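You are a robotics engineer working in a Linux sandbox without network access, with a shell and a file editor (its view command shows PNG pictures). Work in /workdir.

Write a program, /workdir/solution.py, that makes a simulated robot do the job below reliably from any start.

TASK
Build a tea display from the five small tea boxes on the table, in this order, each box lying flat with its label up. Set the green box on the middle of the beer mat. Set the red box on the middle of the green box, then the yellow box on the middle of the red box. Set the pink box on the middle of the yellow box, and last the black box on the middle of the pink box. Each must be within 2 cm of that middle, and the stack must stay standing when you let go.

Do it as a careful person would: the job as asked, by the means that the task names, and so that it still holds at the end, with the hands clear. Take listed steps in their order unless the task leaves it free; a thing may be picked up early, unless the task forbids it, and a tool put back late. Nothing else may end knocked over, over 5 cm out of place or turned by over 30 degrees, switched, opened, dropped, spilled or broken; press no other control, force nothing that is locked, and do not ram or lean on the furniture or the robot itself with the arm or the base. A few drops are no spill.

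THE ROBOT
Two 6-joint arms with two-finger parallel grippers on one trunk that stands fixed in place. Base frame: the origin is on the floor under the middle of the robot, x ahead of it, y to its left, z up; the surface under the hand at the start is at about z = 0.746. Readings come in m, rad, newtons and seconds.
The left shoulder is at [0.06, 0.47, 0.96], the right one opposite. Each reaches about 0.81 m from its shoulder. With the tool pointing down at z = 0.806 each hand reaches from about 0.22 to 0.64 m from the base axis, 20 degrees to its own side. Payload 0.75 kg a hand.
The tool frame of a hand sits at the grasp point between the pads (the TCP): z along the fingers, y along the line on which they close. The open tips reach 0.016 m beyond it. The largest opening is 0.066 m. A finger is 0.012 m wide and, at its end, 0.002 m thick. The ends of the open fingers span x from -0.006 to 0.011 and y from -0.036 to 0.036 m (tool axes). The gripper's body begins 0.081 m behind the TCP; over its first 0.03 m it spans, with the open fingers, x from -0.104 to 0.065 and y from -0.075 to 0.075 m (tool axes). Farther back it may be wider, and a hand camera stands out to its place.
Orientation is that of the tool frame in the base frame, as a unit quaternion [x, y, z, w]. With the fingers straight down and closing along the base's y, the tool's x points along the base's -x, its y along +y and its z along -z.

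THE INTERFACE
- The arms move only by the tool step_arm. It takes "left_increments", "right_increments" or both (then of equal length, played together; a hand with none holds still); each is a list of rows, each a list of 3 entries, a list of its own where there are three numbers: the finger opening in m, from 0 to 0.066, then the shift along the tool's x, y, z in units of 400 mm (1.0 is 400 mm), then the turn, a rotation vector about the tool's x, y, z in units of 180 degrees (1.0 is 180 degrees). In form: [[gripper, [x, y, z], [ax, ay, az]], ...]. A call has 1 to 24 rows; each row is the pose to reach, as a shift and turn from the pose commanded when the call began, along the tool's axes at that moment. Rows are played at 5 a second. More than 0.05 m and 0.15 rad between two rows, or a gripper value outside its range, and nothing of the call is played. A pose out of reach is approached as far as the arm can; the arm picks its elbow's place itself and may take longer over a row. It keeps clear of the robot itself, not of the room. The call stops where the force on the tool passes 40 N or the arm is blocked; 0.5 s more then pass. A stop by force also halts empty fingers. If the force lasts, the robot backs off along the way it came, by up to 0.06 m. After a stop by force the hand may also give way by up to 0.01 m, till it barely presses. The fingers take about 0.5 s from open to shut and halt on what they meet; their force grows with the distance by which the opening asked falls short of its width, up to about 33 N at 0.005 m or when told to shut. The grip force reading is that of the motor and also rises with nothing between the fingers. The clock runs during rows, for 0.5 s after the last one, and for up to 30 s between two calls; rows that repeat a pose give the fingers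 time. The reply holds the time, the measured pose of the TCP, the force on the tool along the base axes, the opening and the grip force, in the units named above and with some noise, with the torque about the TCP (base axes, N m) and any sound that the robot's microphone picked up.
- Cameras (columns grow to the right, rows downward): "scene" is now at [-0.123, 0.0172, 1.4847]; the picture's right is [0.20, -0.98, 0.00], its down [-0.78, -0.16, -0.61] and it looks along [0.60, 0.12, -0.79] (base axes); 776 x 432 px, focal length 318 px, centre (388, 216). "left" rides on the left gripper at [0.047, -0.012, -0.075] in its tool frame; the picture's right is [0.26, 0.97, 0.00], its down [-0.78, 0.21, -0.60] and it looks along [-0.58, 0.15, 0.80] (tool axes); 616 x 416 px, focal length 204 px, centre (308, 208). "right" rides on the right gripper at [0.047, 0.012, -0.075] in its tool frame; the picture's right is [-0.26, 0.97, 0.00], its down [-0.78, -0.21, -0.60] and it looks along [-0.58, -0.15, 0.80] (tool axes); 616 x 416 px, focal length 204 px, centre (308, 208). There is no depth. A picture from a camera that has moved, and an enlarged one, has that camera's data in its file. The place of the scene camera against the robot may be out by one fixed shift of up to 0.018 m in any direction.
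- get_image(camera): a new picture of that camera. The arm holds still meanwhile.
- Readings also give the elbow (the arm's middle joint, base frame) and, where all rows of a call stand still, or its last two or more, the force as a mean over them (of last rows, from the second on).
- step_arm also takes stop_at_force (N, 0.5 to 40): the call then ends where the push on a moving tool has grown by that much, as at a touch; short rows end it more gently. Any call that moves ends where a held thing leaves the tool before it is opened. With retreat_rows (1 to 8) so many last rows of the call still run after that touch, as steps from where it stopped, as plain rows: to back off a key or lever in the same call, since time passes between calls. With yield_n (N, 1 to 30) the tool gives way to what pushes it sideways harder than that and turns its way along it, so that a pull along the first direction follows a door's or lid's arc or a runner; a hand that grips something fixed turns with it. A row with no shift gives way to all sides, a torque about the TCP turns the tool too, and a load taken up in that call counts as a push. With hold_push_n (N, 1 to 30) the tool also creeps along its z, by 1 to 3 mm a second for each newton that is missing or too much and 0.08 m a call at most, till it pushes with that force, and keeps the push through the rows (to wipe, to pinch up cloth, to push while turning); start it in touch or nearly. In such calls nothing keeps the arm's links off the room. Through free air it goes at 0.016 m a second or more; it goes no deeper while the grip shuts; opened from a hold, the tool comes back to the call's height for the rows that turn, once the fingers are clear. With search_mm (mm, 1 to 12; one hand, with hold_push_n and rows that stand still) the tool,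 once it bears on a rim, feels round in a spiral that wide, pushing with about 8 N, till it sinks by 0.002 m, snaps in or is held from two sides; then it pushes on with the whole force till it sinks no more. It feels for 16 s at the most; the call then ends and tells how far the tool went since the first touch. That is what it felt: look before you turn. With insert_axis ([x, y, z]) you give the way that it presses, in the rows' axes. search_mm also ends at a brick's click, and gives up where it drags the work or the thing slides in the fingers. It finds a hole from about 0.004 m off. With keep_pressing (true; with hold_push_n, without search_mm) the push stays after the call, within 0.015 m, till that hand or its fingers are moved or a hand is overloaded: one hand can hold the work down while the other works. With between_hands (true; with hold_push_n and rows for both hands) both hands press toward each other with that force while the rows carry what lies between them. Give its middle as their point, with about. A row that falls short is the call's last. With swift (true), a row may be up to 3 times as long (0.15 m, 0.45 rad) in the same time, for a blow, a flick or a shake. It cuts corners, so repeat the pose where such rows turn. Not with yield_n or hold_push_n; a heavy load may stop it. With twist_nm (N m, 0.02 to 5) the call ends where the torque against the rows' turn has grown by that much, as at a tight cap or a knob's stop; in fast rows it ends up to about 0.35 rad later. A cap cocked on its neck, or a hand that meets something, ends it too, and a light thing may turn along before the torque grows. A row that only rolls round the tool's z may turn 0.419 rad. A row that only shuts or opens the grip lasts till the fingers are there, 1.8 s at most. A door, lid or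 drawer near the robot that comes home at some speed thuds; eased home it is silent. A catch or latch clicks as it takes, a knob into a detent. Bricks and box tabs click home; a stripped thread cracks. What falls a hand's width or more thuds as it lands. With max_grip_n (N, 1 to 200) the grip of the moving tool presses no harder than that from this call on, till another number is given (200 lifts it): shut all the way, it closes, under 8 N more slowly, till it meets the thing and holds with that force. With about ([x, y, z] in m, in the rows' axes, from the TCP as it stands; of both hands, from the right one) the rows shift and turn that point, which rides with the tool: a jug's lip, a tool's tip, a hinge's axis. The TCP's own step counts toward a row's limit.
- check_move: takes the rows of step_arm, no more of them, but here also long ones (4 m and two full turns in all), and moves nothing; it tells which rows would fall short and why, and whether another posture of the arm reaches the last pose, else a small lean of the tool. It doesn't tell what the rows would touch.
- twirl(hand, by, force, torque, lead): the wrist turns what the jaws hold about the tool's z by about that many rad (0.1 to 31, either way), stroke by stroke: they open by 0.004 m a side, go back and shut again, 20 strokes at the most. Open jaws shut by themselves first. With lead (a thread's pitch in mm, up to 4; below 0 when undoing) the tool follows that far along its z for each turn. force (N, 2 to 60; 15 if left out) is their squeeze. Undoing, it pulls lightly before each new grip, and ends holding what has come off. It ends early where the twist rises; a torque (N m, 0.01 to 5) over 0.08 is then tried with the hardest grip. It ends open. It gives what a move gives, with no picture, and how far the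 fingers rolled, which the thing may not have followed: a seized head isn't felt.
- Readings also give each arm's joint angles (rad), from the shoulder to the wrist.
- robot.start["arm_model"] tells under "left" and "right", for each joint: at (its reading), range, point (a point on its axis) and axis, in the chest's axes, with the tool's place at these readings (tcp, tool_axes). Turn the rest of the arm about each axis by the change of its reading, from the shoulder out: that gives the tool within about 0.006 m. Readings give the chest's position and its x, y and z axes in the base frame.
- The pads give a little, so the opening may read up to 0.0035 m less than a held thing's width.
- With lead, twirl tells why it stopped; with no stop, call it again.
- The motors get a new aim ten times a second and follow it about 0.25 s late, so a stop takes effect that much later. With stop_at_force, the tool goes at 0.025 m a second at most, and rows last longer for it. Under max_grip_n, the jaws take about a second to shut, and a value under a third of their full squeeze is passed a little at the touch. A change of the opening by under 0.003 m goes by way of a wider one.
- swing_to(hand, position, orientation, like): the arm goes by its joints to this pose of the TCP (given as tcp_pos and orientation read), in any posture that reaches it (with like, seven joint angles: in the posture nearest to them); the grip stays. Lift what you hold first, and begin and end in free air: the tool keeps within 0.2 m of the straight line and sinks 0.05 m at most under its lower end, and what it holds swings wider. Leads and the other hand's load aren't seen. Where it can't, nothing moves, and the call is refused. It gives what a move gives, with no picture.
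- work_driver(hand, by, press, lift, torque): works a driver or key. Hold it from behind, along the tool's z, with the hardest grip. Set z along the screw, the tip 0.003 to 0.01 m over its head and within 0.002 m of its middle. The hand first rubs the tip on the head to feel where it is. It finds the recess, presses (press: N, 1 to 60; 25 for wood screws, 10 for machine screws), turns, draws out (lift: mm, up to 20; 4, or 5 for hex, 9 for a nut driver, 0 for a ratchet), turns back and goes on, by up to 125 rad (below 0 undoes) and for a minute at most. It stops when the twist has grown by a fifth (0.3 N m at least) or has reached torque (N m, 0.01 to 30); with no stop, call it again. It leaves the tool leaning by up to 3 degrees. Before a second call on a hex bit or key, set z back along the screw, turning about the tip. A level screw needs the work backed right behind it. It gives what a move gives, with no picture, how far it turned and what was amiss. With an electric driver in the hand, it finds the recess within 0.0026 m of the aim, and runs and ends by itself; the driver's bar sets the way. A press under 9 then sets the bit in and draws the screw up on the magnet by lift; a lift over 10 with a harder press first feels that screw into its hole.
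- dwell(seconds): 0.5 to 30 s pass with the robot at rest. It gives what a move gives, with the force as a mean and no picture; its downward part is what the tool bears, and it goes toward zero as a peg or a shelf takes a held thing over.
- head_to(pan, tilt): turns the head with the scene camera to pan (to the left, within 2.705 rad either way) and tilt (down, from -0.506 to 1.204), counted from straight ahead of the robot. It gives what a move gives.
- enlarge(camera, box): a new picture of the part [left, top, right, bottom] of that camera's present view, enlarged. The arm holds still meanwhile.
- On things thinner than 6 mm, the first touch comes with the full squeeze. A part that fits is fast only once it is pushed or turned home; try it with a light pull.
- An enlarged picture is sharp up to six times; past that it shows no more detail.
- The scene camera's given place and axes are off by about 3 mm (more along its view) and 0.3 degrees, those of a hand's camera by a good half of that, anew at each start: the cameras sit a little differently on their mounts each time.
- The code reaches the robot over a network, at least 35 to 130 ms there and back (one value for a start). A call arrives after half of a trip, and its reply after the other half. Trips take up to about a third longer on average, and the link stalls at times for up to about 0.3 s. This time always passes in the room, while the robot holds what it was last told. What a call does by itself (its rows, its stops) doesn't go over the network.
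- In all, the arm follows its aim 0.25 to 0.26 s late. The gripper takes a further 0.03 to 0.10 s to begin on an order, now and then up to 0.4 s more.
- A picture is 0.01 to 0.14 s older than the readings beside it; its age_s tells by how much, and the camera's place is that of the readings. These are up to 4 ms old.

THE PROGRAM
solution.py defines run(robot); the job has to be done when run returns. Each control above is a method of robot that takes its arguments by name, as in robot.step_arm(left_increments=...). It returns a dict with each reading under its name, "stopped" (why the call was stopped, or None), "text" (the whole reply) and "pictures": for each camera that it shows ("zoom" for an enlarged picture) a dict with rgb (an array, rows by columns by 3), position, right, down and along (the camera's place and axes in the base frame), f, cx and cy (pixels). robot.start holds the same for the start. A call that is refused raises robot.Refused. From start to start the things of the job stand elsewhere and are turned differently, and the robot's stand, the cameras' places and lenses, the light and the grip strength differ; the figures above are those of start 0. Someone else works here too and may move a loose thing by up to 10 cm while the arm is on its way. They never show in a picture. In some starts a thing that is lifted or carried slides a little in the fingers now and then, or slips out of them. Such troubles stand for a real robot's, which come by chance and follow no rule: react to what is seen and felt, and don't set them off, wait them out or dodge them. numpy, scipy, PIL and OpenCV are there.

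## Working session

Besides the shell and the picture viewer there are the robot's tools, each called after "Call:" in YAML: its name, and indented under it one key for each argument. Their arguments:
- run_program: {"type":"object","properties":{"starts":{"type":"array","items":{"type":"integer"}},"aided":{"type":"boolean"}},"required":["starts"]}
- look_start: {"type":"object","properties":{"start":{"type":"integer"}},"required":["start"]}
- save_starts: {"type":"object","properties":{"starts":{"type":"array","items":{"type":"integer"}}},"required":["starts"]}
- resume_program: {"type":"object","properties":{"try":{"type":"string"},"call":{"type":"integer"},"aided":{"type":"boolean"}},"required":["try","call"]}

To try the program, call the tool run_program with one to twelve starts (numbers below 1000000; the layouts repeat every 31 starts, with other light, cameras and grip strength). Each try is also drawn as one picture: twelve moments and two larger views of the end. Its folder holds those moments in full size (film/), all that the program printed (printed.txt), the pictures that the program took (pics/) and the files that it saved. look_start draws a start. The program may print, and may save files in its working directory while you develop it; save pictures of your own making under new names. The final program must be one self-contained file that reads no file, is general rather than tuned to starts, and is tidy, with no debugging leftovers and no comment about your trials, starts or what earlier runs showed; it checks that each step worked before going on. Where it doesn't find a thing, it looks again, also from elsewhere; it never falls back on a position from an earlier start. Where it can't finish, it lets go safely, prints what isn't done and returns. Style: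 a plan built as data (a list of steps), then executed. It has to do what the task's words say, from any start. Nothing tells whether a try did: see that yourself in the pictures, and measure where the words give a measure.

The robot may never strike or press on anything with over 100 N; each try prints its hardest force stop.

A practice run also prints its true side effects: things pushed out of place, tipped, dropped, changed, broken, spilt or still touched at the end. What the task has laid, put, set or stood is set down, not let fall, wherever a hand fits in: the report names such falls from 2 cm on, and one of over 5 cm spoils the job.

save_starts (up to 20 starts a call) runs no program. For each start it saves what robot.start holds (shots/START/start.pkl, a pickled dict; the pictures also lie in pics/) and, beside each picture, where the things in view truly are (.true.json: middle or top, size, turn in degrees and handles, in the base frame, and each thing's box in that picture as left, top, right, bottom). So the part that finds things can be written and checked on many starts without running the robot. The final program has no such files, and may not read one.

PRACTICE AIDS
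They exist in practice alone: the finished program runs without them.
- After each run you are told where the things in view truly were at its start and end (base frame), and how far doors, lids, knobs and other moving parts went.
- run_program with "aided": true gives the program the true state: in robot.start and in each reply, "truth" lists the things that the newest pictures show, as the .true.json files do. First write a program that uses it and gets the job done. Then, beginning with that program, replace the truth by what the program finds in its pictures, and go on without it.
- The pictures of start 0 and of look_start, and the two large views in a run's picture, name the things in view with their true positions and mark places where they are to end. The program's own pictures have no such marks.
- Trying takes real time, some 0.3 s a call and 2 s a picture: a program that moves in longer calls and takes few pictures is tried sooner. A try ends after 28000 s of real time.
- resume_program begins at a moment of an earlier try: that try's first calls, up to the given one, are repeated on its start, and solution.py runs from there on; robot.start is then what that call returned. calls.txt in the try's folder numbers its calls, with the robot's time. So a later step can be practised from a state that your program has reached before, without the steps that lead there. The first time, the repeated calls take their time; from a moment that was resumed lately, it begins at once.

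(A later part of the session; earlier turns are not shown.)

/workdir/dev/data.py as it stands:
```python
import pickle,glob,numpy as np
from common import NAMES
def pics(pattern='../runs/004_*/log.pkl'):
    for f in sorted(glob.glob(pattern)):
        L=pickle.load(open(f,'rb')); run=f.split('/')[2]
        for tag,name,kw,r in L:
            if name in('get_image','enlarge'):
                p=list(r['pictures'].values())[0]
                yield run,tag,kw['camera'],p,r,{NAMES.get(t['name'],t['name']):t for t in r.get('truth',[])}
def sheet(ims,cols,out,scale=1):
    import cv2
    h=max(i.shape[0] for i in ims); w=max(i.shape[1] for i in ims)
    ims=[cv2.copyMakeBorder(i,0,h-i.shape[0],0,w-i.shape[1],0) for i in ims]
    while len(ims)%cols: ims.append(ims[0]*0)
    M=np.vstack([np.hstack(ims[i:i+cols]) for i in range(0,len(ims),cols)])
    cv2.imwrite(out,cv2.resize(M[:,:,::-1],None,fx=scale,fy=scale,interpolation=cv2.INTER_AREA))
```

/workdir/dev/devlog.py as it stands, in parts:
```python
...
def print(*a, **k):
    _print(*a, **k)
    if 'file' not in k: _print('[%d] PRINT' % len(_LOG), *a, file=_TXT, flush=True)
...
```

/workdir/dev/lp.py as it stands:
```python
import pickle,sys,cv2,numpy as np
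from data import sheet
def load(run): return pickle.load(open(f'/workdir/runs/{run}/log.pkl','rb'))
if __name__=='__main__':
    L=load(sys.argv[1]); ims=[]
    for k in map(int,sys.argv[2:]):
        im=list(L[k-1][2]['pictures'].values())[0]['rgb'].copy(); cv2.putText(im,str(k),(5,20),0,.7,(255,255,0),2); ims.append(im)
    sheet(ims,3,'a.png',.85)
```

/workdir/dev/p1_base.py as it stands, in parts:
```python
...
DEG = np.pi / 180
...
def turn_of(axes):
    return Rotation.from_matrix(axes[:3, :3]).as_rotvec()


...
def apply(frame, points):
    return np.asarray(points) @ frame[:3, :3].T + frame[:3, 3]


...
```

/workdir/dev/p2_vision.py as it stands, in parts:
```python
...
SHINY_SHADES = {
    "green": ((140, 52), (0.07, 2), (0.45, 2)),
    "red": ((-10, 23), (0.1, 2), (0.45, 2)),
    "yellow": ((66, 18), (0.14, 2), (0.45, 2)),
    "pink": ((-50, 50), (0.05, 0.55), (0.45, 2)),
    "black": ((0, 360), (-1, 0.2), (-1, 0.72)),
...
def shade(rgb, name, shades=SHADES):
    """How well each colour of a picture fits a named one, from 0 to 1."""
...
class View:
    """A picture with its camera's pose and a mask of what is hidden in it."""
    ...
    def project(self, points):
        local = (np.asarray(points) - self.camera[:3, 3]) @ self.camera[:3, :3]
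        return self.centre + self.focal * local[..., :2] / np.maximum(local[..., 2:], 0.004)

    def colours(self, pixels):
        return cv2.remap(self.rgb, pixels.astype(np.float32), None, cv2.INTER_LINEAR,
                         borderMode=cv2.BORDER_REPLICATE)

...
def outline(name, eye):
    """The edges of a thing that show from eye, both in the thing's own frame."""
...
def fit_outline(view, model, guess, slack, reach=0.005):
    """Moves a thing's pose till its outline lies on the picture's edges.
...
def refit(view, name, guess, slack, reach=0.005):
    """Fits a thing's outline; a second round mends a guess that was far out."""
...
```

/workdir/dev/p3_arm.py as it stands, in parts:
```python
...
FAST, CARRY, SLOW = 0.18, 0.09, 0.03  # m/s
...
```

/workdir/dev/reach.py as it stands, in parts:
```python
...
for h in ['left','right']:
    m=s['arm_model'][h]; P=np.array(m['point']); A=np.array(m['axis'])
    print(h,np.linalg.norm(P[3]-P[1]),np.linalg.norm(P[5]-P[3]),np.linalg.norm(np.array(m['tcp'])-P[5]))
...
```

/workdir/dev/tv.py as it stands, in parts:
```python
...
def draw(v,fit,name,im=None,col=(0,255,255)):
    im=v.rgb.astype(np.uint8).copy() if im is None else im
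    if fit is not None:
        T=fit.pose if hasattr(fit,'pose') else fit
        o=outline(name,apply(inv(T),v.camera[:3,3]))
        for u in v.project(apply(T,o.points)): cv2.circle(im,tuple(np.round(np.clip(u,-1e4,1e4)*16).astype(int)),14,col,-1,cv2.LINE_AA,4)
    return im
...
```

```bash
cd /workdir/dev && cat > sm.sh <<'E'
#!/bin/bash
# short summary of runs
for r in "$@"; do echo "== $r"; grep -E "SLIDE|CARRY|PRINT|STOPPED|NO MOVE|missing \[.+\] |Trace|Error|LOOK|TIP" /workdir/runs/$r/dev.txt | sed 's/ heights.*//; s/\(missing \[[^]]*\]\).*/\1/' | grep -v "missing \[\]" | cut -c1-140; done
E
chmod +x sm.sh; ./sm.sh 008_start{2,3,4,6,7,8}; tail -12 ../runs/008_start4/dev.txt | cut -c1-400; grep -B14 "finger came" ../runs/008_start{7,8}/dev.txt -h | cut -c1-200
```

```text
== 008_start2
[6] SLIDE green right lean 26 [-0.047 -0.017  0.   ]
[20] CARRY green right lean 30 onto mat [ 0.592 -0.065  0.772]
[45] CARRY red left lean 38 onto None [0.48  0.039 0.769]
[68] CARRY red right lean 38 onto green [ 0.593 -0.07   0.8  ]
[92] CARRY yellow right lean -0 onto None [ 0.42  -0.21   0.769]
[113] CARRY yellow right lean 38 onto red [ 0.594 -0.07   0.828]
[135] CARRY pink right lean 30 onto yellow [ 0.593 -0.068  0.856]
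[160] CARRY black right lean 38 onto pink [ 0.592 -0.069  0.884]
[184] PRINT The display stands.
== 008_start3
[6] CARRY green right lean 30 onto mat [ 0.527 -0.024  0.772]
[30] SLIDE red left lean 39 [-0.047  0.017  0.   ]
[44] CARRY red left lean 30 onto green [ 0.524 -0.02   0.8  ]
[68] CARRY yellow right lean 22 onto red [ 0.525 -0.029  0.828]
[91] CARRY pink left lean 38 onto yellow [ 0.525 -0.019  0.856]
[115] CARRY black right lean 30 onto pink [ 0.526 -0.03   0.884]
[140] PRINT The display stands.
== 008_start4
[6] CARRY green left lean 38 onto mat [0.409 0.231 0.772]
[30] CARRY red left lean -0 onto green [0.41  0.224 0.8  ]
[52] CARRY yellow left lean 15 onto red [0.407 0.226 0.828]
[74] CARRY pink left lean -0 onto yellow [0.41  0.223 0.856]
[105] SURVEY missing ['green', 'red', 'yellow', 'pink', 'mat']
[105] PRINT Not done: green onto mat
[105] PRINT Not done: red onto green
[105] PRINT Not done: yellow onto red
[105] PRINT Not done: pink onto yellow
[105] PRINT Not done: black onto pink
== 008_start6
[6] SLIDE green right lean 39 [-0.13   0.109  0.   ]
[22] CARRY green left lean 45 onto mat [0.625 0.086 0.772]
[45] CARRY red left lean 38 onto green [0.621 0.084 0.8  ]
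[50] PRINT Trying again, as red is not where it was.
[54] CARRY red left lean 38 onto green [0.621 0.084 0.8  ]
[79] CARRY yellow left lean 38 onto red [0.62  0.083 0.828]
[104] CARRY pink left lean 38 onto yellow [0.62  0.081 0.856]
[126] CARRY black left lean 38 onto pink [0.62  0.079 0.884]
[149] PRINT The display stands.
== 008_start7
[6] CARRY green right lean 7 onto None [ 0.569 -0.242  0.769]
[26] CARRY green right lean 38 onto mat [0.574 0.016 0.772]
[56] CARRY red left lean 45 onto green [0.578 0.032 0.8  ]
[64] PRINT Trying again, as a finger came down on red.
[68] CARRY red left lean 45 onto green [0.578 0.032 0.8  ]
[93] CARRY yellow right lean 7 onto None [ 0.42  -0.092  0.769]
[113] CARRY yellow left lean 38 onto red [0.577 0.027 0.828]
[139] CARRY yellow left lean 38 onto red [0.578 0.028 0.828]
[162] CARRY pink left lean -0 onto None [0.39  0.18  0.769]
[183] CARRY pink left lean 38 onto yellow [0.579 0.029 0.856]
[209] CARRY black left lean 38 onto pink [0.578 0.03  0.884]
[234] PRINT The display stands.
== 008_start8
[6] CARRY green right lean -0 onto mat [ 0.296 -0.358  0.772]
[28] SLIDE red right lean 26 [-0.069 -0.058  0.   ]
[43] CARRY red right lean -0 onto green [ 0.296 -0.359  0.8  ]
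[66] CARRY yellow right lean -0 onto red [ 0.297 -0.358  0.828]
[75] PRINT Trying again, as a finger came down on yellow.
[79] CARRY yellow right lean -0 onto red [ 0.297 -0.358  0.828]
[102] CARRY pink right lean 45 onto yellow [ 0.288 -0.352  0.856]
[128] CARRY black right lean -0 onto pink [ 0.298 -0.36   0.884]
[154] PRINT The display stands.
[91]   move l t 139.8 [0.408 0.224 0.865] err mm [-0.3 -0.2  0.8] deg [-0.1  0.  -0.1] dz -0.8 elbow 1.78 lag [ 2  7 -3  0  5 -1] F [ 5 -2  6] w 0.0581
[92]   move l t 140.9 [0.408 0.224 0.854] err mm [-1.9 -0.5 -5. ] deg [-0.1 -0.8  0.1] dz 5.1 elbow 1.79 lag [-6 -7 -4  5  4 -6] F [ 1 -2 12] w 0.0582
[93]   move l t 141.9 [0.408 0.224 0.854] err mm [-1.3  0.4 -3.3] deg [ 0.3 -0.5 -0. ] dz 3.3 elbow 1.79 lag [ -2 -14  -4  -1  -4   0] F [-2  1 12] w 0.0582
[95]   move l t 145.4 [0.407 0.226 0.884] err mm [0.7 0.2 1.7] deg [-0.1  0.4  0. ] dz -1.7 elbow 1.75 lag [-2 41 10  0  0 -4] F [-1  1 -9] w 0.0658
[96]   move l t 147.2 [0.407 0.226 0.96 ] err mm [-0.8 -0.4 -1.1] deg [-0.1 -0.1 -0. ] dz 1.2 elbow 1.61 lag [-3 40 11  4 -1 -6] F [ 0 -1 -9] w 0.0658
[105] SURVEY missing ['green', 'red', 'yellow', 'pink', 'mat'] gre (0.4101 0.2238 0.7630) yaw -3.1 tilt 0.0 | red (0.4110 0.2233 0.7910) yaw 54.9 tilt 0.0 | yel (0.4105 0.2230 0.8190) yaw 55.9 tilt 0.0 | pin (0.4105 0.2230 0.8470) yaw 54.8 tilt 0.0 | bla (0.2766 0.2202 0.7600) yaw 152.5 tilt 0.0 | mat (0.4087 0.2217 0.7475) yaw -1.1 tilt 0.0
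[105]  TRUTH gre (0.4000 0.2180 0.7620) yaw 177.0 tilt 0.0 | red (0.4010 0.2190 0.7900) yaw 55.0 tilt 0.0 | yel (0.4000 0.2180 0.8180) yaw 56.0 tilt 0.0 | pin (0.4000 0.2180 0.8460) yaw 55.0 tilt 0.0 | bla (0.2660 0.2160 0.7600) yaw -27.0 tilt 0.0 | mat (0.3990 0.2180 0.7470) yaw -1.0 tilt 0.0
[105] PRINT Not done: green onto mat
[105] PRINT Not done: red onto green
[105] PRINT Not done: yellow onto red
[105] PRINT Not done: pink onto yellow
[105] PRINT Not done: black onto pink
[51]   move r t 71.1 [0.573 0.015 0.768] err mm [-3.5 -0.9 -0.9] deg [-0.1 -0.4 -0.1] dz 2.8 elbow 0.77 lag [-5 12 -2  1  8 -2] F [-19 -18   8] w 0.0584
[53]   move r t 74.5 [0.573 0.018 0.803] err mm [5.2 0.4 3.1] deg [-0.2  0.6 -0. ] dz -5.6 elbow 0.78 lag [-2 58 -3  3  0 -2] F [22 20 -8] w 0.0658
[54]   move r t 77.2 [ 0.549 -0.005  0.96 ] err mm [ 1.4 -1.2 -1.5] deg [ 0.1 -0.1 -0. ] dz 0.4 elbow 0.91 lag [ -3  43  30   2 -10   2] F [ 2  1 -7] w 0.0658
[56] SURVEY missing [] gre (0.5818 0.0216 0.7630) yaw 132.9 tilt 0.0 | red (0.6805 0.1306 0.7600) yaw 86.1 tilt 0.0 | yel (0.5119 -0.1222 0.7600) yaw 128.4 tilt 0.0 | pin (0.3859 0.1726 0.7600) yaw 49
[56]  TRUTH gre (0.5720 0.0270 0.7630) yaw 133.0 tilt 0.0 | red (0.6690 0.1350 0.7600) yaw -94.0 tilt 0.0 | yel (0.5020 -0.1160 0.7600) yaw 129.0 tilt 0.0 | pin (0.3770 0.1760 0.7600) yaw -130.0 tilt 
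[56] CARRY red left lean 45 onto green [0.578 0.032 0.8  ] heights [0.797, 0.872, 0.872, 0.835, 0.835]
[57]   move l t 83.2 [0.635 0.134 0.96 ] err mm [ 2.5 -0.5  2.2] deg [ 0.   0.3 -0.2] dz -3.3 elbow 0.97 lag [ 3 12 11 -6  0  0] F [-21  18  -3] w 0.066
[58]   move l t 85.2 [0.635 0.134 0.852] err mm [-3.8 -0.3 -1.6] deg [ 0.1 -0.2 -0.4] dz 3.8 elbow 1.10 lag [  4   8  -5 -12  10   5] F [ 5 -2  5] w 0.066
[59]    sight red share 0.91 vis 0.85 off [-15.2  -5.5   6.1] turn [ 0.5 -2.  -1.2]
[60]   move l t 87.6 [0.67  0.131 0.808] err mm [ 2.  -0.1  0.5] deg [-0.2  0.3  0.1] dz -1.8 elbow 1.00 lag [ -5  11   5 -14  17   9] F [-18  13   6] w 0.066
[61]    sight red share 0.90 vis 1.00 off [ 4.5 -1.3 -2.6] turn [-0.1 -0.7 -0.3]
[62]   move l t 89.1 [0.67  0.131 0.798] err mm [0.6 1.1 1.2] deg [ 0.1  0.1 -0. ] dz -1.3 elbow 0.97 lag [ -3  11   8 -15  13  10] F [-19  12   7] w 0.066
[63]    sight red share 0.72 vis 1.00 off [ 0.5  0.  -0.4] turn [ 0.1 -1.2  0.3]
[64]   move l t 90.6 [0.67  0.131 0.783] err mm [-5.6 -1.  -2.9] deg [ 0.6 -0.8 -0.2] dz 6.0 elbow 0.97 lag [ 5 -1 15 -6  1  3] F [ 5 -4  4] w 0.066
[64] PRINT Trying again, as a finger came down on red.
--
[63]   move r t 102.8 [ 0.297 -0.358  0.835] err mm [ 4.2 -0.4  2.1] deg [ 0.6  0.7 -0. ] dz -2.1 elbow 2.41 lag [-1 30 10  0 -1  0] F [  0   0 -12] w 0.0661
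[64]   move r t 105.2 [ 0.297 -0.358  0.96 ] err mm [-4.1 -0.7 -2.5] deg [-0.  -0.2 -0.2] dz 2.5 elbow 2.18 lag [ 0 32  6 -2  3 -3] F [  1   2 -10] w 0.0661
[66] SURVEY missing [] gre (0.2962 -0.3585 0.7630) yaw 114.7 tilt 0.0 | red (0.2969 -0.3578 0.7910) yaw 115.1 tilt 0.0 | yel (0.2451 -0.2577 0.7600) yaw 142.1 tilt 0.0 | pin (0.4148 0.0315 0.7600) yaw
[66]  TRUTH gre (0.2950 -0.3530 0.7620) yaw -66.0 tilt 0.0 | red (0.2950 -0.3530 0.7900) yaw -65.0 tilt 0.0 | yel (0.2440 -0.2540 0.7600) yaw -38.0 tilt 0.0 | pin (0.4130 0.0310 0.7600) yaw -105.0 til
[66] CARRY yellow right lean -0 onto red [ 0.297 -0.358  0.828] heights [0.797, 0.847, 0.847, 0.863, 0.863]
[67]   move r t 109.3 [ 0.245 -0.258  0.96 ] err mm [ 0.3 -1.6 -0.9] deg [-0.   0.  -0.2] dz 0.9 elbow 2.12 lag [-10  -2  12   3   7  -7] F [ -6 -10  -3] w 0.0661
[68]   move r t 111.3 [ 0.245 -0.258  0.859] err mm [-1.4  2.5 -1.3] deg [ 0.3 -0.5 -0.2] dz 1.3 elbow 2.30 lag [ 2 -3  0 -4  3  5] F [2 0 7] w 0.0661
[69]    sight yellow share 0.94 vis 1.00 off [-0.8 -1.3  2.6] turn [0.4 0.1 0.3]
[70]   move r t 114.1 [ 0.245 -0.258  0.808] err mm [-1.1 -0.3  0.6] deg [-0.  -0.2  0.1] dz -0.6 elbow 2.35 lag [ 3  0 -2 -2 -2  5] F [1 3 6] w 0.0661
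[71]    sight yellow share 0.94 vis 1.00 off [ 0.3  0.1 -0.5] turn [0.3 0.2 0. ]
[72]   move r t 115.4 [ 0.245 -0.258  0.798] err mm [-1.1 -0.8 -0.5] deg [ 0.  -0.2  0.1] dz 0.5 elbow 2.35 lag [ 3 -1 -3 -5  2 10] F [1 3 6] w 0.0661
[73]    sight yellow share 0.95 vis 1.00 off [-0.  -0.1 -0.4] turn [0.2 0.3 0.1]
[74]   move r t 116.9 [ 0.245 -0.258  0.783] err mm [-0.7 -0.6 -0.6] deg [-0.2  0.1 -0.2] dz 0.6 elbow 2.35 lag [ 1 -1 -5 -2  8  2] F [2 3 7] w 0.0661
[75]   move r t 117.9 [ 0.245 -0.258  0.769] err mm [ -0.3  -0.5 -10.7] deg [-0.1  0.1 -0.2] dz 10.7 elbow 2.36 lag [ -7 -36 -10   7  49 -14] F [2 1 7] w 0.0661
[75] PRINT Trying again, as a finger came down on yellow.
```

```bash
cd /workdir/dev && python3 - <<'E'
from lp import *
L=load('008_start4'); ims=[]
for n,kw,r in L:
    if n=='enlarge': ims.append(r['pictures']['zoom']['rgb'])
print(len(ims),[i.shape for i in ims])
sheet(ims[-5:-1],2,'a.png',.9)
E
```

```text
8 [(432, 776, 3), (432, 776, 3), (432, 776, 3), (432, 776, 3), (432, 776, 3), (432, 776, 3), (432, 776, 3), (432, 776, 3)]
```

View /workdir/dev/a.png

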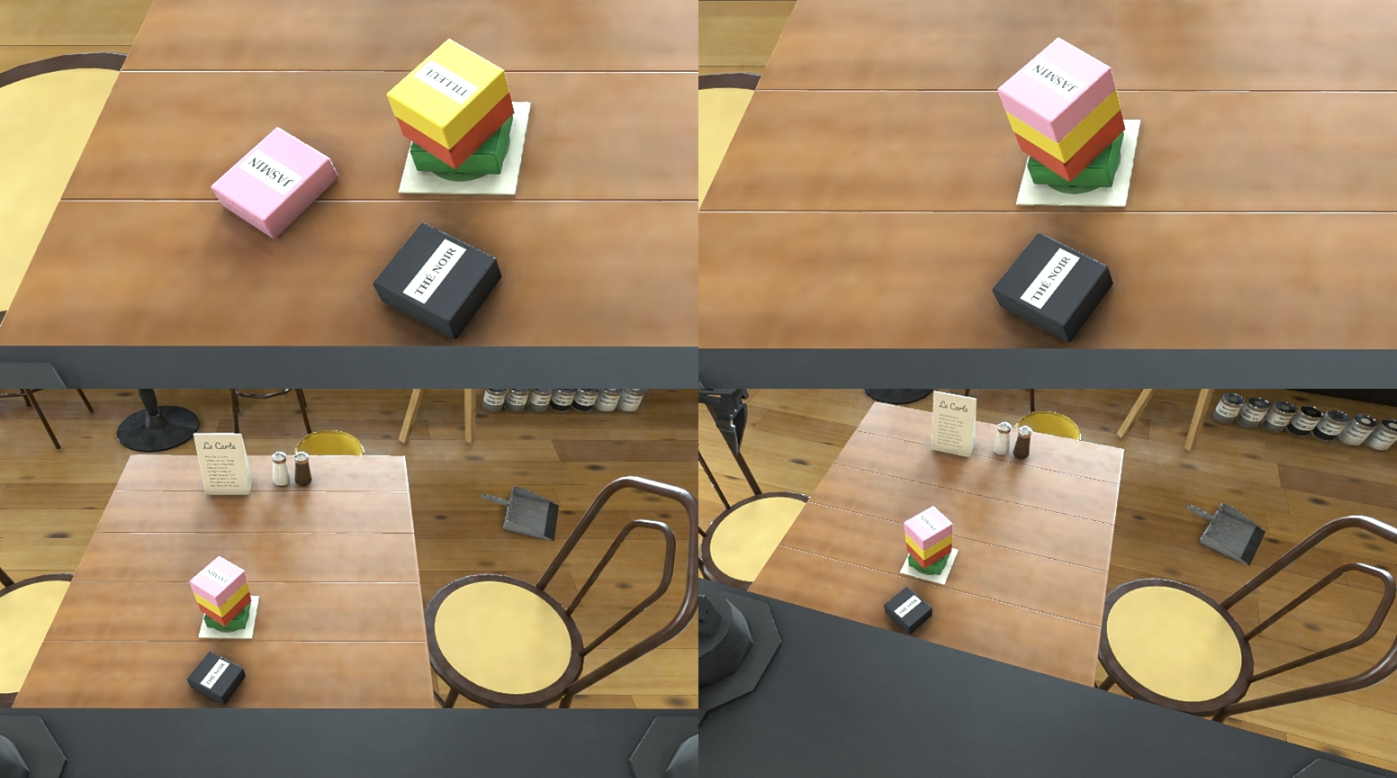

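```bash
cd /workdir/dev && cat > cs.py <<'E'
from tv import *
import pickle
from lp import load
HAND_SLACK = [0.015, 0.015, 0.015, 0.06, 0.06, 0.15]
def cases(*runs):
    import os
    for r in runs:
        if os.path.exists(f'/workdir/runs/{r}/cases.pkl'): C=pickle.load(open(f'/workdir/runs/{r}/cases.pkl','rb'))
        else:
            L=load(r); C=pickle.load(open(f'/workdir/runs/{r}/marks.pkl','rb'))
            for c in C:
                p=list(L[c['k']-1][2]['pictures'].values())[0]; v=View(p,c['camera'])
                c['view']=dict(rgb=p['rgb'],focal=v.focal,centre=v.centre,camera=v.camera,clear=np.unpackbits(c['clear'])[:v.clear.size].reshape(v.clear.shape))
        for c in C: c['run']=r; yield c
def mkview(p):
    v=View.__new__(View); v.__dict__.update(p); v.rgb=v.rgb.astype(np.float32); v.clear=v.clear.astype(np.float32); return v
def states(r): return pickle.load(open(f'/workdir/runs/{r}/states.pkl','rb'))
E
python3 - <<'E'
from cs import *
L=load('008_start8'); print(L[74][2]['text'][:600]); print(L[74][2]['right_joint angles'],L[73][2]['right_joint angles'])
L7=load('008_start7'); print(L7[63][2]['text'][:300])
ims=[]
for c in cases('008_start7'):
    if c['k'] in(61,63,71,73,75): ims.append(draw(mkview(c['view']),c['fit'][0],c['name']))
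ims=ims[:2]
L=load('008_start4'); z=[r['pictures']['zoom'] for n,k,r in L if n=='enlarge'][-4]
v=View(z); th=states('008_start4')[-1][1]['pink']
f=refit(v,'pink',th,[0.02, 0.02, 1e-4, 1e-3, 1e-3, 0.3]); print(f.share,f.visible)
u=v.project(apply(th,[(0,.022,.014),(0,-.022,.014),(.02,.007,.014)])); print(v.colours(u[None]))
ims+= [cv2.resize(draw(v,f,'pink')[30:180,280:500],None,fx=2.8,fy=2.8),cv2.resize(np.uint8(np.stack([shade(v.rgb,'pink'),shade(v.rgb,'pale'),shade(v.rgb,'pink',SHINY_SHADES)],-1)*255)[30:180,280:500],None,fx=2.8,fy=2.8)]
sheet(ims,2,'a.png')
E
sed -n '/^\[68\] CARRY/,/^\[80\]/p' ../runs/008_start7/dev.txt | cut -c1-180;  sed -n '/^\[113\] CARRY/,/^\[139\] CARRY/p' ../runs/008_start7/dev.txt | cut -c1-380
```

```text
time: 117.9
left_tcp_pos: [0.2997, 0.5198, 1.0463]
left_orientation: [0.0, 1.0, -0.001, -0.006]
left_wrist_force: [-0.9, 0.2, 0.6]
left_ft_torque: [-0.03, -0.02, 0.02]
left_gripper_width: 0.0657
left_gripper_force: 0.0
left_joint angles: [-0.206, -0.367, 0.0, 1.99, 0.0, 1.532, -0.204]
left_elbow: [0.0094, 0.4591, 1.2606]
right_tcp_pos: [0.2439, -0.2517, 0.7787]
right_orientation: [-0.46, 0.888, -0.005, 0.004]
right_wrist_force: [1.5, 1.3, 6.7]
right_ft_torque: [-0.27, 0.14, 0.09]
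right_gripper_width: 0.0661
right_gripper_force: 0.1
right_joint angles: [0.878, 0.25, 0.0, 2.356, -0.023, 0.536, -
[0.878, 0.25, 0.0, 2.356, -0.023, 0.536, -0.059] [0.878, 0.236, 0.0, 2.354, -0.023, 0.548, -0.059]
time: 90.6
left_tcp_pos: [0.6576, 0.1225, 0.7913]
left_orientation: [0.045, 0.914, -0.02, 0.404]
left_wrist_force: [4.8, -3.5, 4.4]
left_ft_torque: [0.22, 0.24, 0.32]
left_gripper_width: 0.066
left_gripper_force: 0.1
left_joint angles: [0.635, 1.054, 0.0, 0.967, -0.853, 0.525, 1.164]
left_elbow: [0.
0.6808510638297872 1.0
[[[254.92 241.02 254.92]
  [254.66 244.13 254.66]
  [254.77 254.77 254.77]]]
[68] CARRY red left lean 45 onto green [0.578 0.032 0.8  ] heights [0.797, 0.872, 0.872, 0.835, 0.835]
[69]   move l t 100.9 [0.635 0.133 0.96 ] err mm [ 3.  -1.1  0.1] deg [ 0.1  0.  -0.1] dz -2.2 elbow 0.98 lag [ 0  4 25  3 -7 -9] F [-20  18  -3] w 0.066
[70]   move l t 102.9 [0.635 0.133 0.852] err mm [0.3 0.1 0.7] deg [ 0.1  0.1 -0.3] dz -0.6 elbow 1.10 lag [-3  6  2 -6  4  2] F [ 3 -3  5] w 0.066
[71]    sight red share 0.90 vis 0.89 off [-11.   -6.3   3.6] turn [ 0.9 -1.8 -1.4]
[72]   move l t 105.4 [0.67  0.131 0.808] err mm [4.2 2.3 1.5] deg [-0.1  0.2  0.5] dz -4.0 elbow 0.97 lag [-2  5 24  0 -2 -8] F [-18  15   6] w 0.066
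[73]    sight red share 0.93 vis 1.00 off [ 0.4 -0.2 -0.5] turn [-0.4 -0.8  0.1]
[74]   move l t 106.6 [0.67  0.131 0.798] err mm [-4.  -0.6 -0.1] deg [ 0.2 -0.8 -0.6] dz 2.9 elbow 0.95 lag [  4   7  16  11  -1 -15] F [-4  5  6] w 0.066
[75]    sight red share 0.85 vis 1.00 off [-0.1 -0.2  0.2] turn [-0.1 -0.5  0.1]
[76]   move l t 107.7 [0.67  0.131 0.796] err mm [1.  0.2 1. ] deg [0.2 0.3 0.1] dz -1.4 elbow 0.96 lag [ 5  9  2 -1  0 -1] F [ 5 -4  3] w 0.066
[77]   move l t 108.9 [0.67  0.131 0.783] err mm [-0.7 -0.9 -1.6] deg [-0.   0.1  0.2] dz 1.6 elbow 0.96 lag [ 3  6  7 -7  9 10] F [-2  1  5] w 0.066
[78]   move l t 110.3 [0.67  0.131 0.769] err mm [1.7 0.8 0.5] deg [ 0.1 -0.1 -0.1] dz -1.6 elbow 0.96 lag [-2  3 20  8 -1 -8] F [-9  6  7] w 0.066
[80]   move l t 114.0 [0.67  0.131 0.797] err mm [2.6 1.  1.7] deg [-0.1  0.5 -0.2] dz -3.0 elbow 0.96 lag [-1 57  3 -7  4  3] F [  5  -5 -10] w 0.0583
[113] CARRY yellow left lean 38 onto red [0.577 0.027 0.828] heights [0.797, 0.847, 0.847, 0.863, 0.863]
[114]   move l t 173.6 [ 0.421 -0.051  0.96 ] err mm [ 2.2 -0.2  0.4] deg [-0.1  0.   0.2] dz -1.7 elbow 1.04 lag [ 4  2 27  1 -9  5] F [-16  19  -4] w 0.0661
[115]   move l t 175.6 [ 0.421 -0.051  0.854] err mm [-1.9  0.1  1. ] deg [-0.   0.2  0.4] dz 0.4 elbow 1.16 lag [  1   9 -12  13  11 -10] F [ 4 -4  6] w 0.0661
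[116]    sight yellow share 0.87 vis 1.00 off [-3.   0.3  2. ] turn [0.6 0.  0. ]
[117]   move l t 178.3 [ 0.42  -0.08   0.808] err mm [-0.9  1.5  0.2] deg [-0.2 -0.5 -1. ] dz 0.4 elbow 1.05 lag [ 5 11  8  9  9 -3] F [-14  17   6] w 0.0661
[118]    sight yellow share 0.99 vis 0.99 off [-0.2 -0.5 -0.4] turn [-0.2 -0.3  0.1]
[119]   move l t 179.6 [ 0.42  -0.08   0.798] err mm [-3.   1.3 -0.6] deg [-0.3 -0.7  0.1] dz 2.3 elbow 1.05 lag [ 4  8  1  4  5 -2] F [ 2 -2  5] w 0.0661
[120]    sight yellow share 0.99 vis 1.00 off [ 0.2 -0.1 -0. ] turn [-0.4 -0.4  0.1]
[121]   move l t 180.7 [ 0.42  -0.08   0.796] err mm [-0.7  0.2 -0.3] deg [-0.1 -0.2  0.3] dz 0.7 elbow 1.05 lag [ 4  8 -3 -6  7  2] F [ 4 -5  5] w 0.0661
[122]   move l t 182.0 [ 0.42  -0.08   0.783] err mm [-0.9 -0.6  0.1] deg [-0.3 -0.1  0.5] dz 0.5 elbow 1.05 lag [ 1  6 12  5 -2  1] F [-5  8  5] w 0.0661
[123]   move l t 183.4 [ 0.42  -0.08   0.769] err mm [ 2.4 -0.7  1.6] deg [0.1 0.2 0.1] dz -2.7 elbow 1.04 lag [-4  8 14  6  3 -1] F [-14  16   7] w 0.0661
[125]   move l t 186.9 [ 0.42  -0.08   0.797] err mm [ 1.3  1.3 -0.1] deg [-0.3 -0.2  0.1] dz -0.7 elbow 1.06 lag [  5  49  12  -8 -10  13] F [ 13 -16 -10] w 0.0585
[127]   move l t 193.1 [0.618 0.123 0.863] err mm [ 0.2 -1.2 -0. ] deg [-0.2  0.  -0.3] dz -0.1 elbow 1.22 lag [ 0 48  7  3  2 -4] F [ 23 -12  -5] w 0.0585
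[128]    in hand yellow mm [-0.6  0.9  2.2] deg [ 1.   0.3 -0. ]
[128]    sight red share 0.92 vis 0.90 off [ 0.7  0.3 -0.6] turn [ 0.1 -0.2 -0.3]
[129]   move l t 197.1 [0.576 0.028 0.851] err mm [ 1.1 -0.9  0.7] deg [-0.   0.2 -0.2] dz -1.3 elbow 1.04 lag [ 1 11  3  0  8 -2] F [-9 10  3] w 0.0585
[130]    in hand yellow mm [-2.3 -7.3  4.5] deg [-5.5 -0.2 -0.3]
[131]   move l t 199.1 [0.58  0.021 0.829] err mm [-2.9 -1.2 -1.4] deg [ 0.  -0.3  0. ] dz 3.0 elbow 1.11 lag [ 1  8 -2  0  9  0] F [ 4 -5  4] w 0.0585
[132]   move l t 200.1 [0.58  0.021 0.827] err mm [-0.4 -0.7 -0.3] deg [ 0.1 -0.4 -0. ] dz 0.5 elbow 1.12 lag [-4  5  5  2 -1 -4] F [ 5 -7  6] w 0.0585
[133]   move l t 201.3 [0.58  0.021 0.818] err mm [-5.5 -0.7 -3.4] deg [ 0.1 -0.7 -0. ] dz 6.2 elbow 1.12 lag [-5 -3  5 -2  1  2] F [-15  13  10] w 0.0585
[134]   move l t 202.4 [0.58  0.021 0.818] err mm [-6.1  0.1 -2.7] deg [ 0.  -1.  -0.1] dz 6.1 elbow 1.11 lag [ -5 -10   4  -3 -10  -4] F [-5  2 10] w 0.0585
[136]   move l t 207.0 [0.582 0.019 0.86 ] err mm [6.6 2.3 1.8] deg [-0.   1.1  0.4] dz -5.9 elbow 1.11 lag [-2 54 14 -3 -1  3] F [-3  1 -9] w 0.0659
[137]   move l t 209.2 [0.582 0.019 0.96 ] err mm [-2.3  0.5 -1.8] deg [ 0.1 -0.4  0.2] dz 2.9 elbow 0.96 lag [ 5 48 19 -3 -7  5] F [-2  2 -8] w 0.0659
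[139] SURVEY missing [] gre (0.5846 0.0207 0.7630) yaw 133.5 tilt 0.0 | red (0.5854 0.0219 0.7910) yaw 20.2 tilt 0.0 | yel (0.5899 0.0129 0.8190) yaw 50.1 tilt 0.0 | pin (0.3859 0.1726 0.7600) yaw 49.7 tilt 0.0 | bla (0.3829 0.0382 0.7600) yaw 168.4 tilt 0.0 | mat (0.5822 0.0230 0.7475) yaw 8.9 tilt 0.0
[139]  TRUTH gre (0.5740 0.0260 0.7620) yaw 134.0 tilt 0.0 | red (0.5750 0.0270 0.7900) yaw -160.0 tilt 0.0 | yel (0.5790 0.0180 0.8180) yaw -130.0 tilt 0.0 | pin (0.3770 0.1760 0.7600) yaw -130.0 tilt 0.0 | bla (0.3740 0.0430 0.7600) yaw -11.0 tilt 0.0 | mat (0.5730 0.0280 0.7470) yaw 9.0 tilt 0.0
[139] CARRY yellow left lean 38 onto red [0.578 0.028 0.828] heights [0.856, 0.856, 0.856, 0.863, 0.863]
```

View /workdir/dev/a.png

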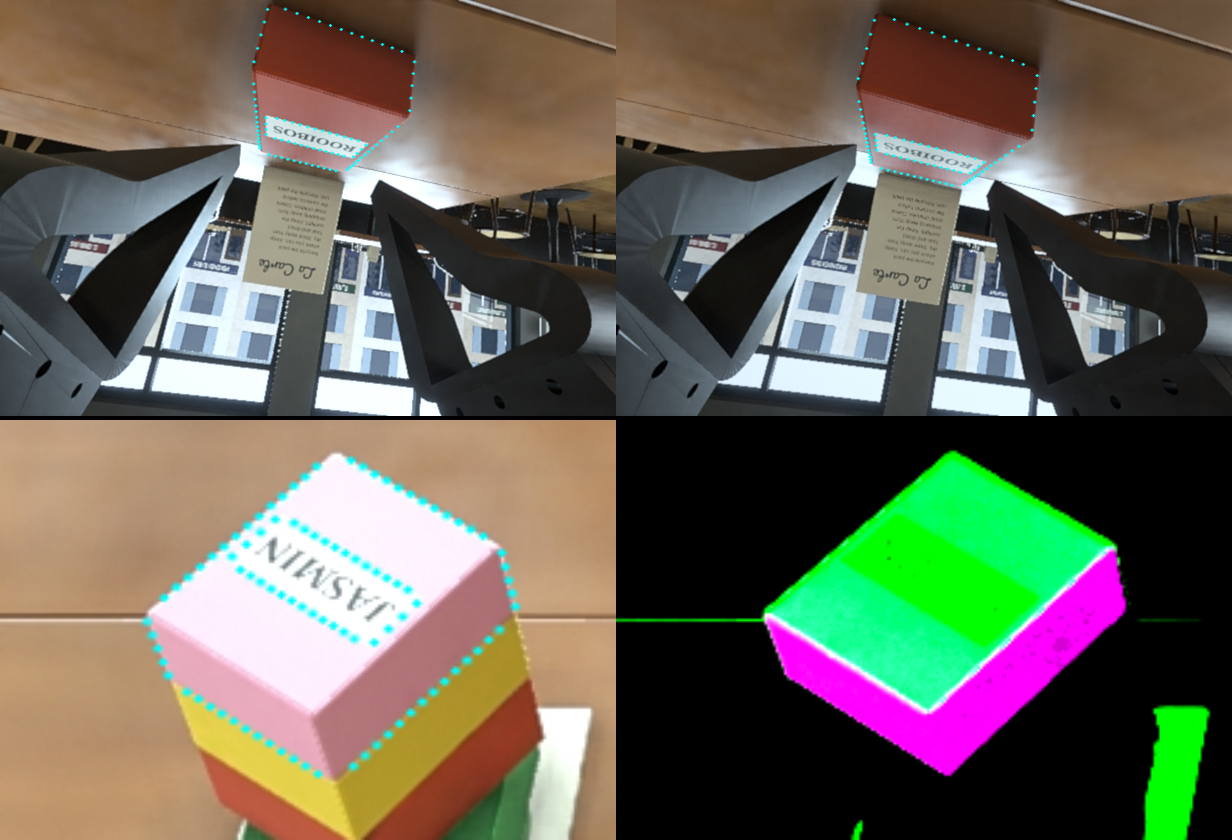

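```bash
cd /workdir/dev && python3 - <<'E'
from cs import *
L=load('008_start8'); print(L[74][2]['text'][600:]); print([j['range'] for j in L[0][2]['arm_model']['right']['joints']] if 'joints' in L[0][2]['arm_model']['right'] else L[0][2]['arm_model']['right'])
del L
ims=[]
for r in ('008_start2','008_start3','008_start4','008_start6','008_start7','008_start8'):
  for c in cases(r):
    if c['kind']=='held':
        v=mkview(c['view']); n=c['name']; T=c['tool']@c['fit']; d=inv(c['held'])@c['fit']
        f=fit_outline(v,lambda e:outline(n,e),T,[.005]*3+[.07]*3,.002)
        if f.share<.75 or norm(d[:3,3])>.0035:
            print(c['run'],c['k'],n,'%.2f'%(f.share),(c['fit']-c['held'])[:3,3]*1e3,turn_of(c['fit']@inv(c['held']))/DEG)
            im=draw(v,c['tool']@c['held'],n,col=(255,0,255)); im=draw(v,T,n,im); cv2.putText(im,'%s %d %.2f'%(r[9:],c['k'],f.share),(170,60),0,.7,(255,255,0),2); ims.append(im[40:300,150:470])
sheet(ims[:20],4,'a.png',1.2)
E
```

```text
0.059]
right_elbow: [0.1413, -0.3691, 1.2377]
right hand out of reach, approached as far as the arm can: row 2 (row 2: the arm would meet the robot's body; short by 0.005 m and 0.0 rad)
right joints allow a turn about the tool's z of: [1.92, 0.0]
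chest position: [-0.0001, -0.0001, 0.96]
chest axes: [[1.0, 0.0, 0.0], [0.0, 1.0, 0.0], [0.0, 0.0, 1.0]]
head pan, tilt: [-0.002, 0.878]
{'at': [0.09617, 0.00297, 0.0, 1.79717, 0.0, 1.35158, 0.09355], 'range': [[-3.05433, 3.05433], [-1.81514, 1.22173], [0.0, 0.0], [0.03491, 3.10669], [-3.05433, 3.05433], [-1.8326, 2.19911], [-3.05433, 3.05433]], 'point': [[0.06, -0.47, -0.048], [0.06, -0.47, 0.0], [0.06, -0.47, 0.0], [0.1201, -0.4642, 0.2998], [0.314, -0.4455, 0.2544], [0.4109, -0.4362, 0.2316], [0.4099, -0.4363, 0.1269]], 'axis': [[0.0, 0.0, 1.0], [-0.096, 0.9954, 0.0], [0.0, 0.0, 0.0], [-0.096, 0.9954, 0.0], [0.9693, 0.0935, -0.2273], [-0.096, 0.9954, 0.0], [-0.01, -0.0009, -1.0]], 'slides': [False, False, False, False, False, False, False], 'tcp': [0.409, -0.4363, 0.0319], 'tool_axes': [[-1.0, -0.0018, 0.0092], [-0.0018, 1.0, -0.0009], [-0.0092, -0.0009, -1.0]]}
008_start2 60 red 0.95 [-3.75  0.59 -1.28] [-1.02  0.27 -0.72]
008_start2 126 yellow 0.94 [ 0.79 -0.12  4.42] [-0.48  4.49 -0.17]
008_start2 151 pink 0.75 [-1.84 -0.1   2.81] [0.76 2.19 0.4 ]
008_start2 153 pink 0.72 [ 0.64 -0.2  -0.92] [-0.72  0.59 -0.05]
008_start2 174 black 0.54 [ 3.35 -0.66  4.49] [0.87 2.11 0.33]
008_start2 176 black 0.51 [ 5.8   0.09 -0.7 ] [-1.54 16.1  -0.22]
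008_start3 20 green 0.97 [ 2.45 -0.34  7.62] [0.36 9.76 0.32]
008_start6 71 red 0.95 [1.94 0.14 3.15] [-0.4   3.19 -0.51]
008_start6 140 black 0.94 [2.93 0.14 3.26] [0.46 2.32 0.22]
008_start7 83 red 0.98 [-4.04  0.75 -0.5 ] [-0.56 -1.38 -0.46]
008_start7 128 yellow 0.74 [-2.06  0.57 -1.17] [-0.23 -1.    0.19]
008_start7 130 yellow 0.69 [ 3.14  2.26 -7.96] [0.34 5.48 0.11]
008_start7 152 yellow 0.72 [-3.49  0.62 -1.64] [-0.09 -1.05 -0.05]
008_start7 154 yellow 0.71 [-0.16  0.08  0.16] [-0.28 -0.12 -0.1 ]
008_start7 196 pink 0.66 [-1.94  0.58  0.23] [-0.18 -0.93 -0.42]
008_start7 198 pink 0.55 [-0.53 -0.1   0.67] [-0.   -0.19 -0.22]
008_start7 224 black 0.72 [-0.48  0.39 -0.87] [-0.17 -0.98 -0.25]
008_start7 226 black 0.53 [ 2.35  1.89 -6.19] [-0.2   4.52  0.  ]
008_start8 119 pink 0.98 [-3.35 -0.56  1.06] [ 0.98  0.13 -0.09]
008_start8 145 black 0.88 [-1.09 -0.38  7.8 ] [-0.18  7.97 -0.21]
```

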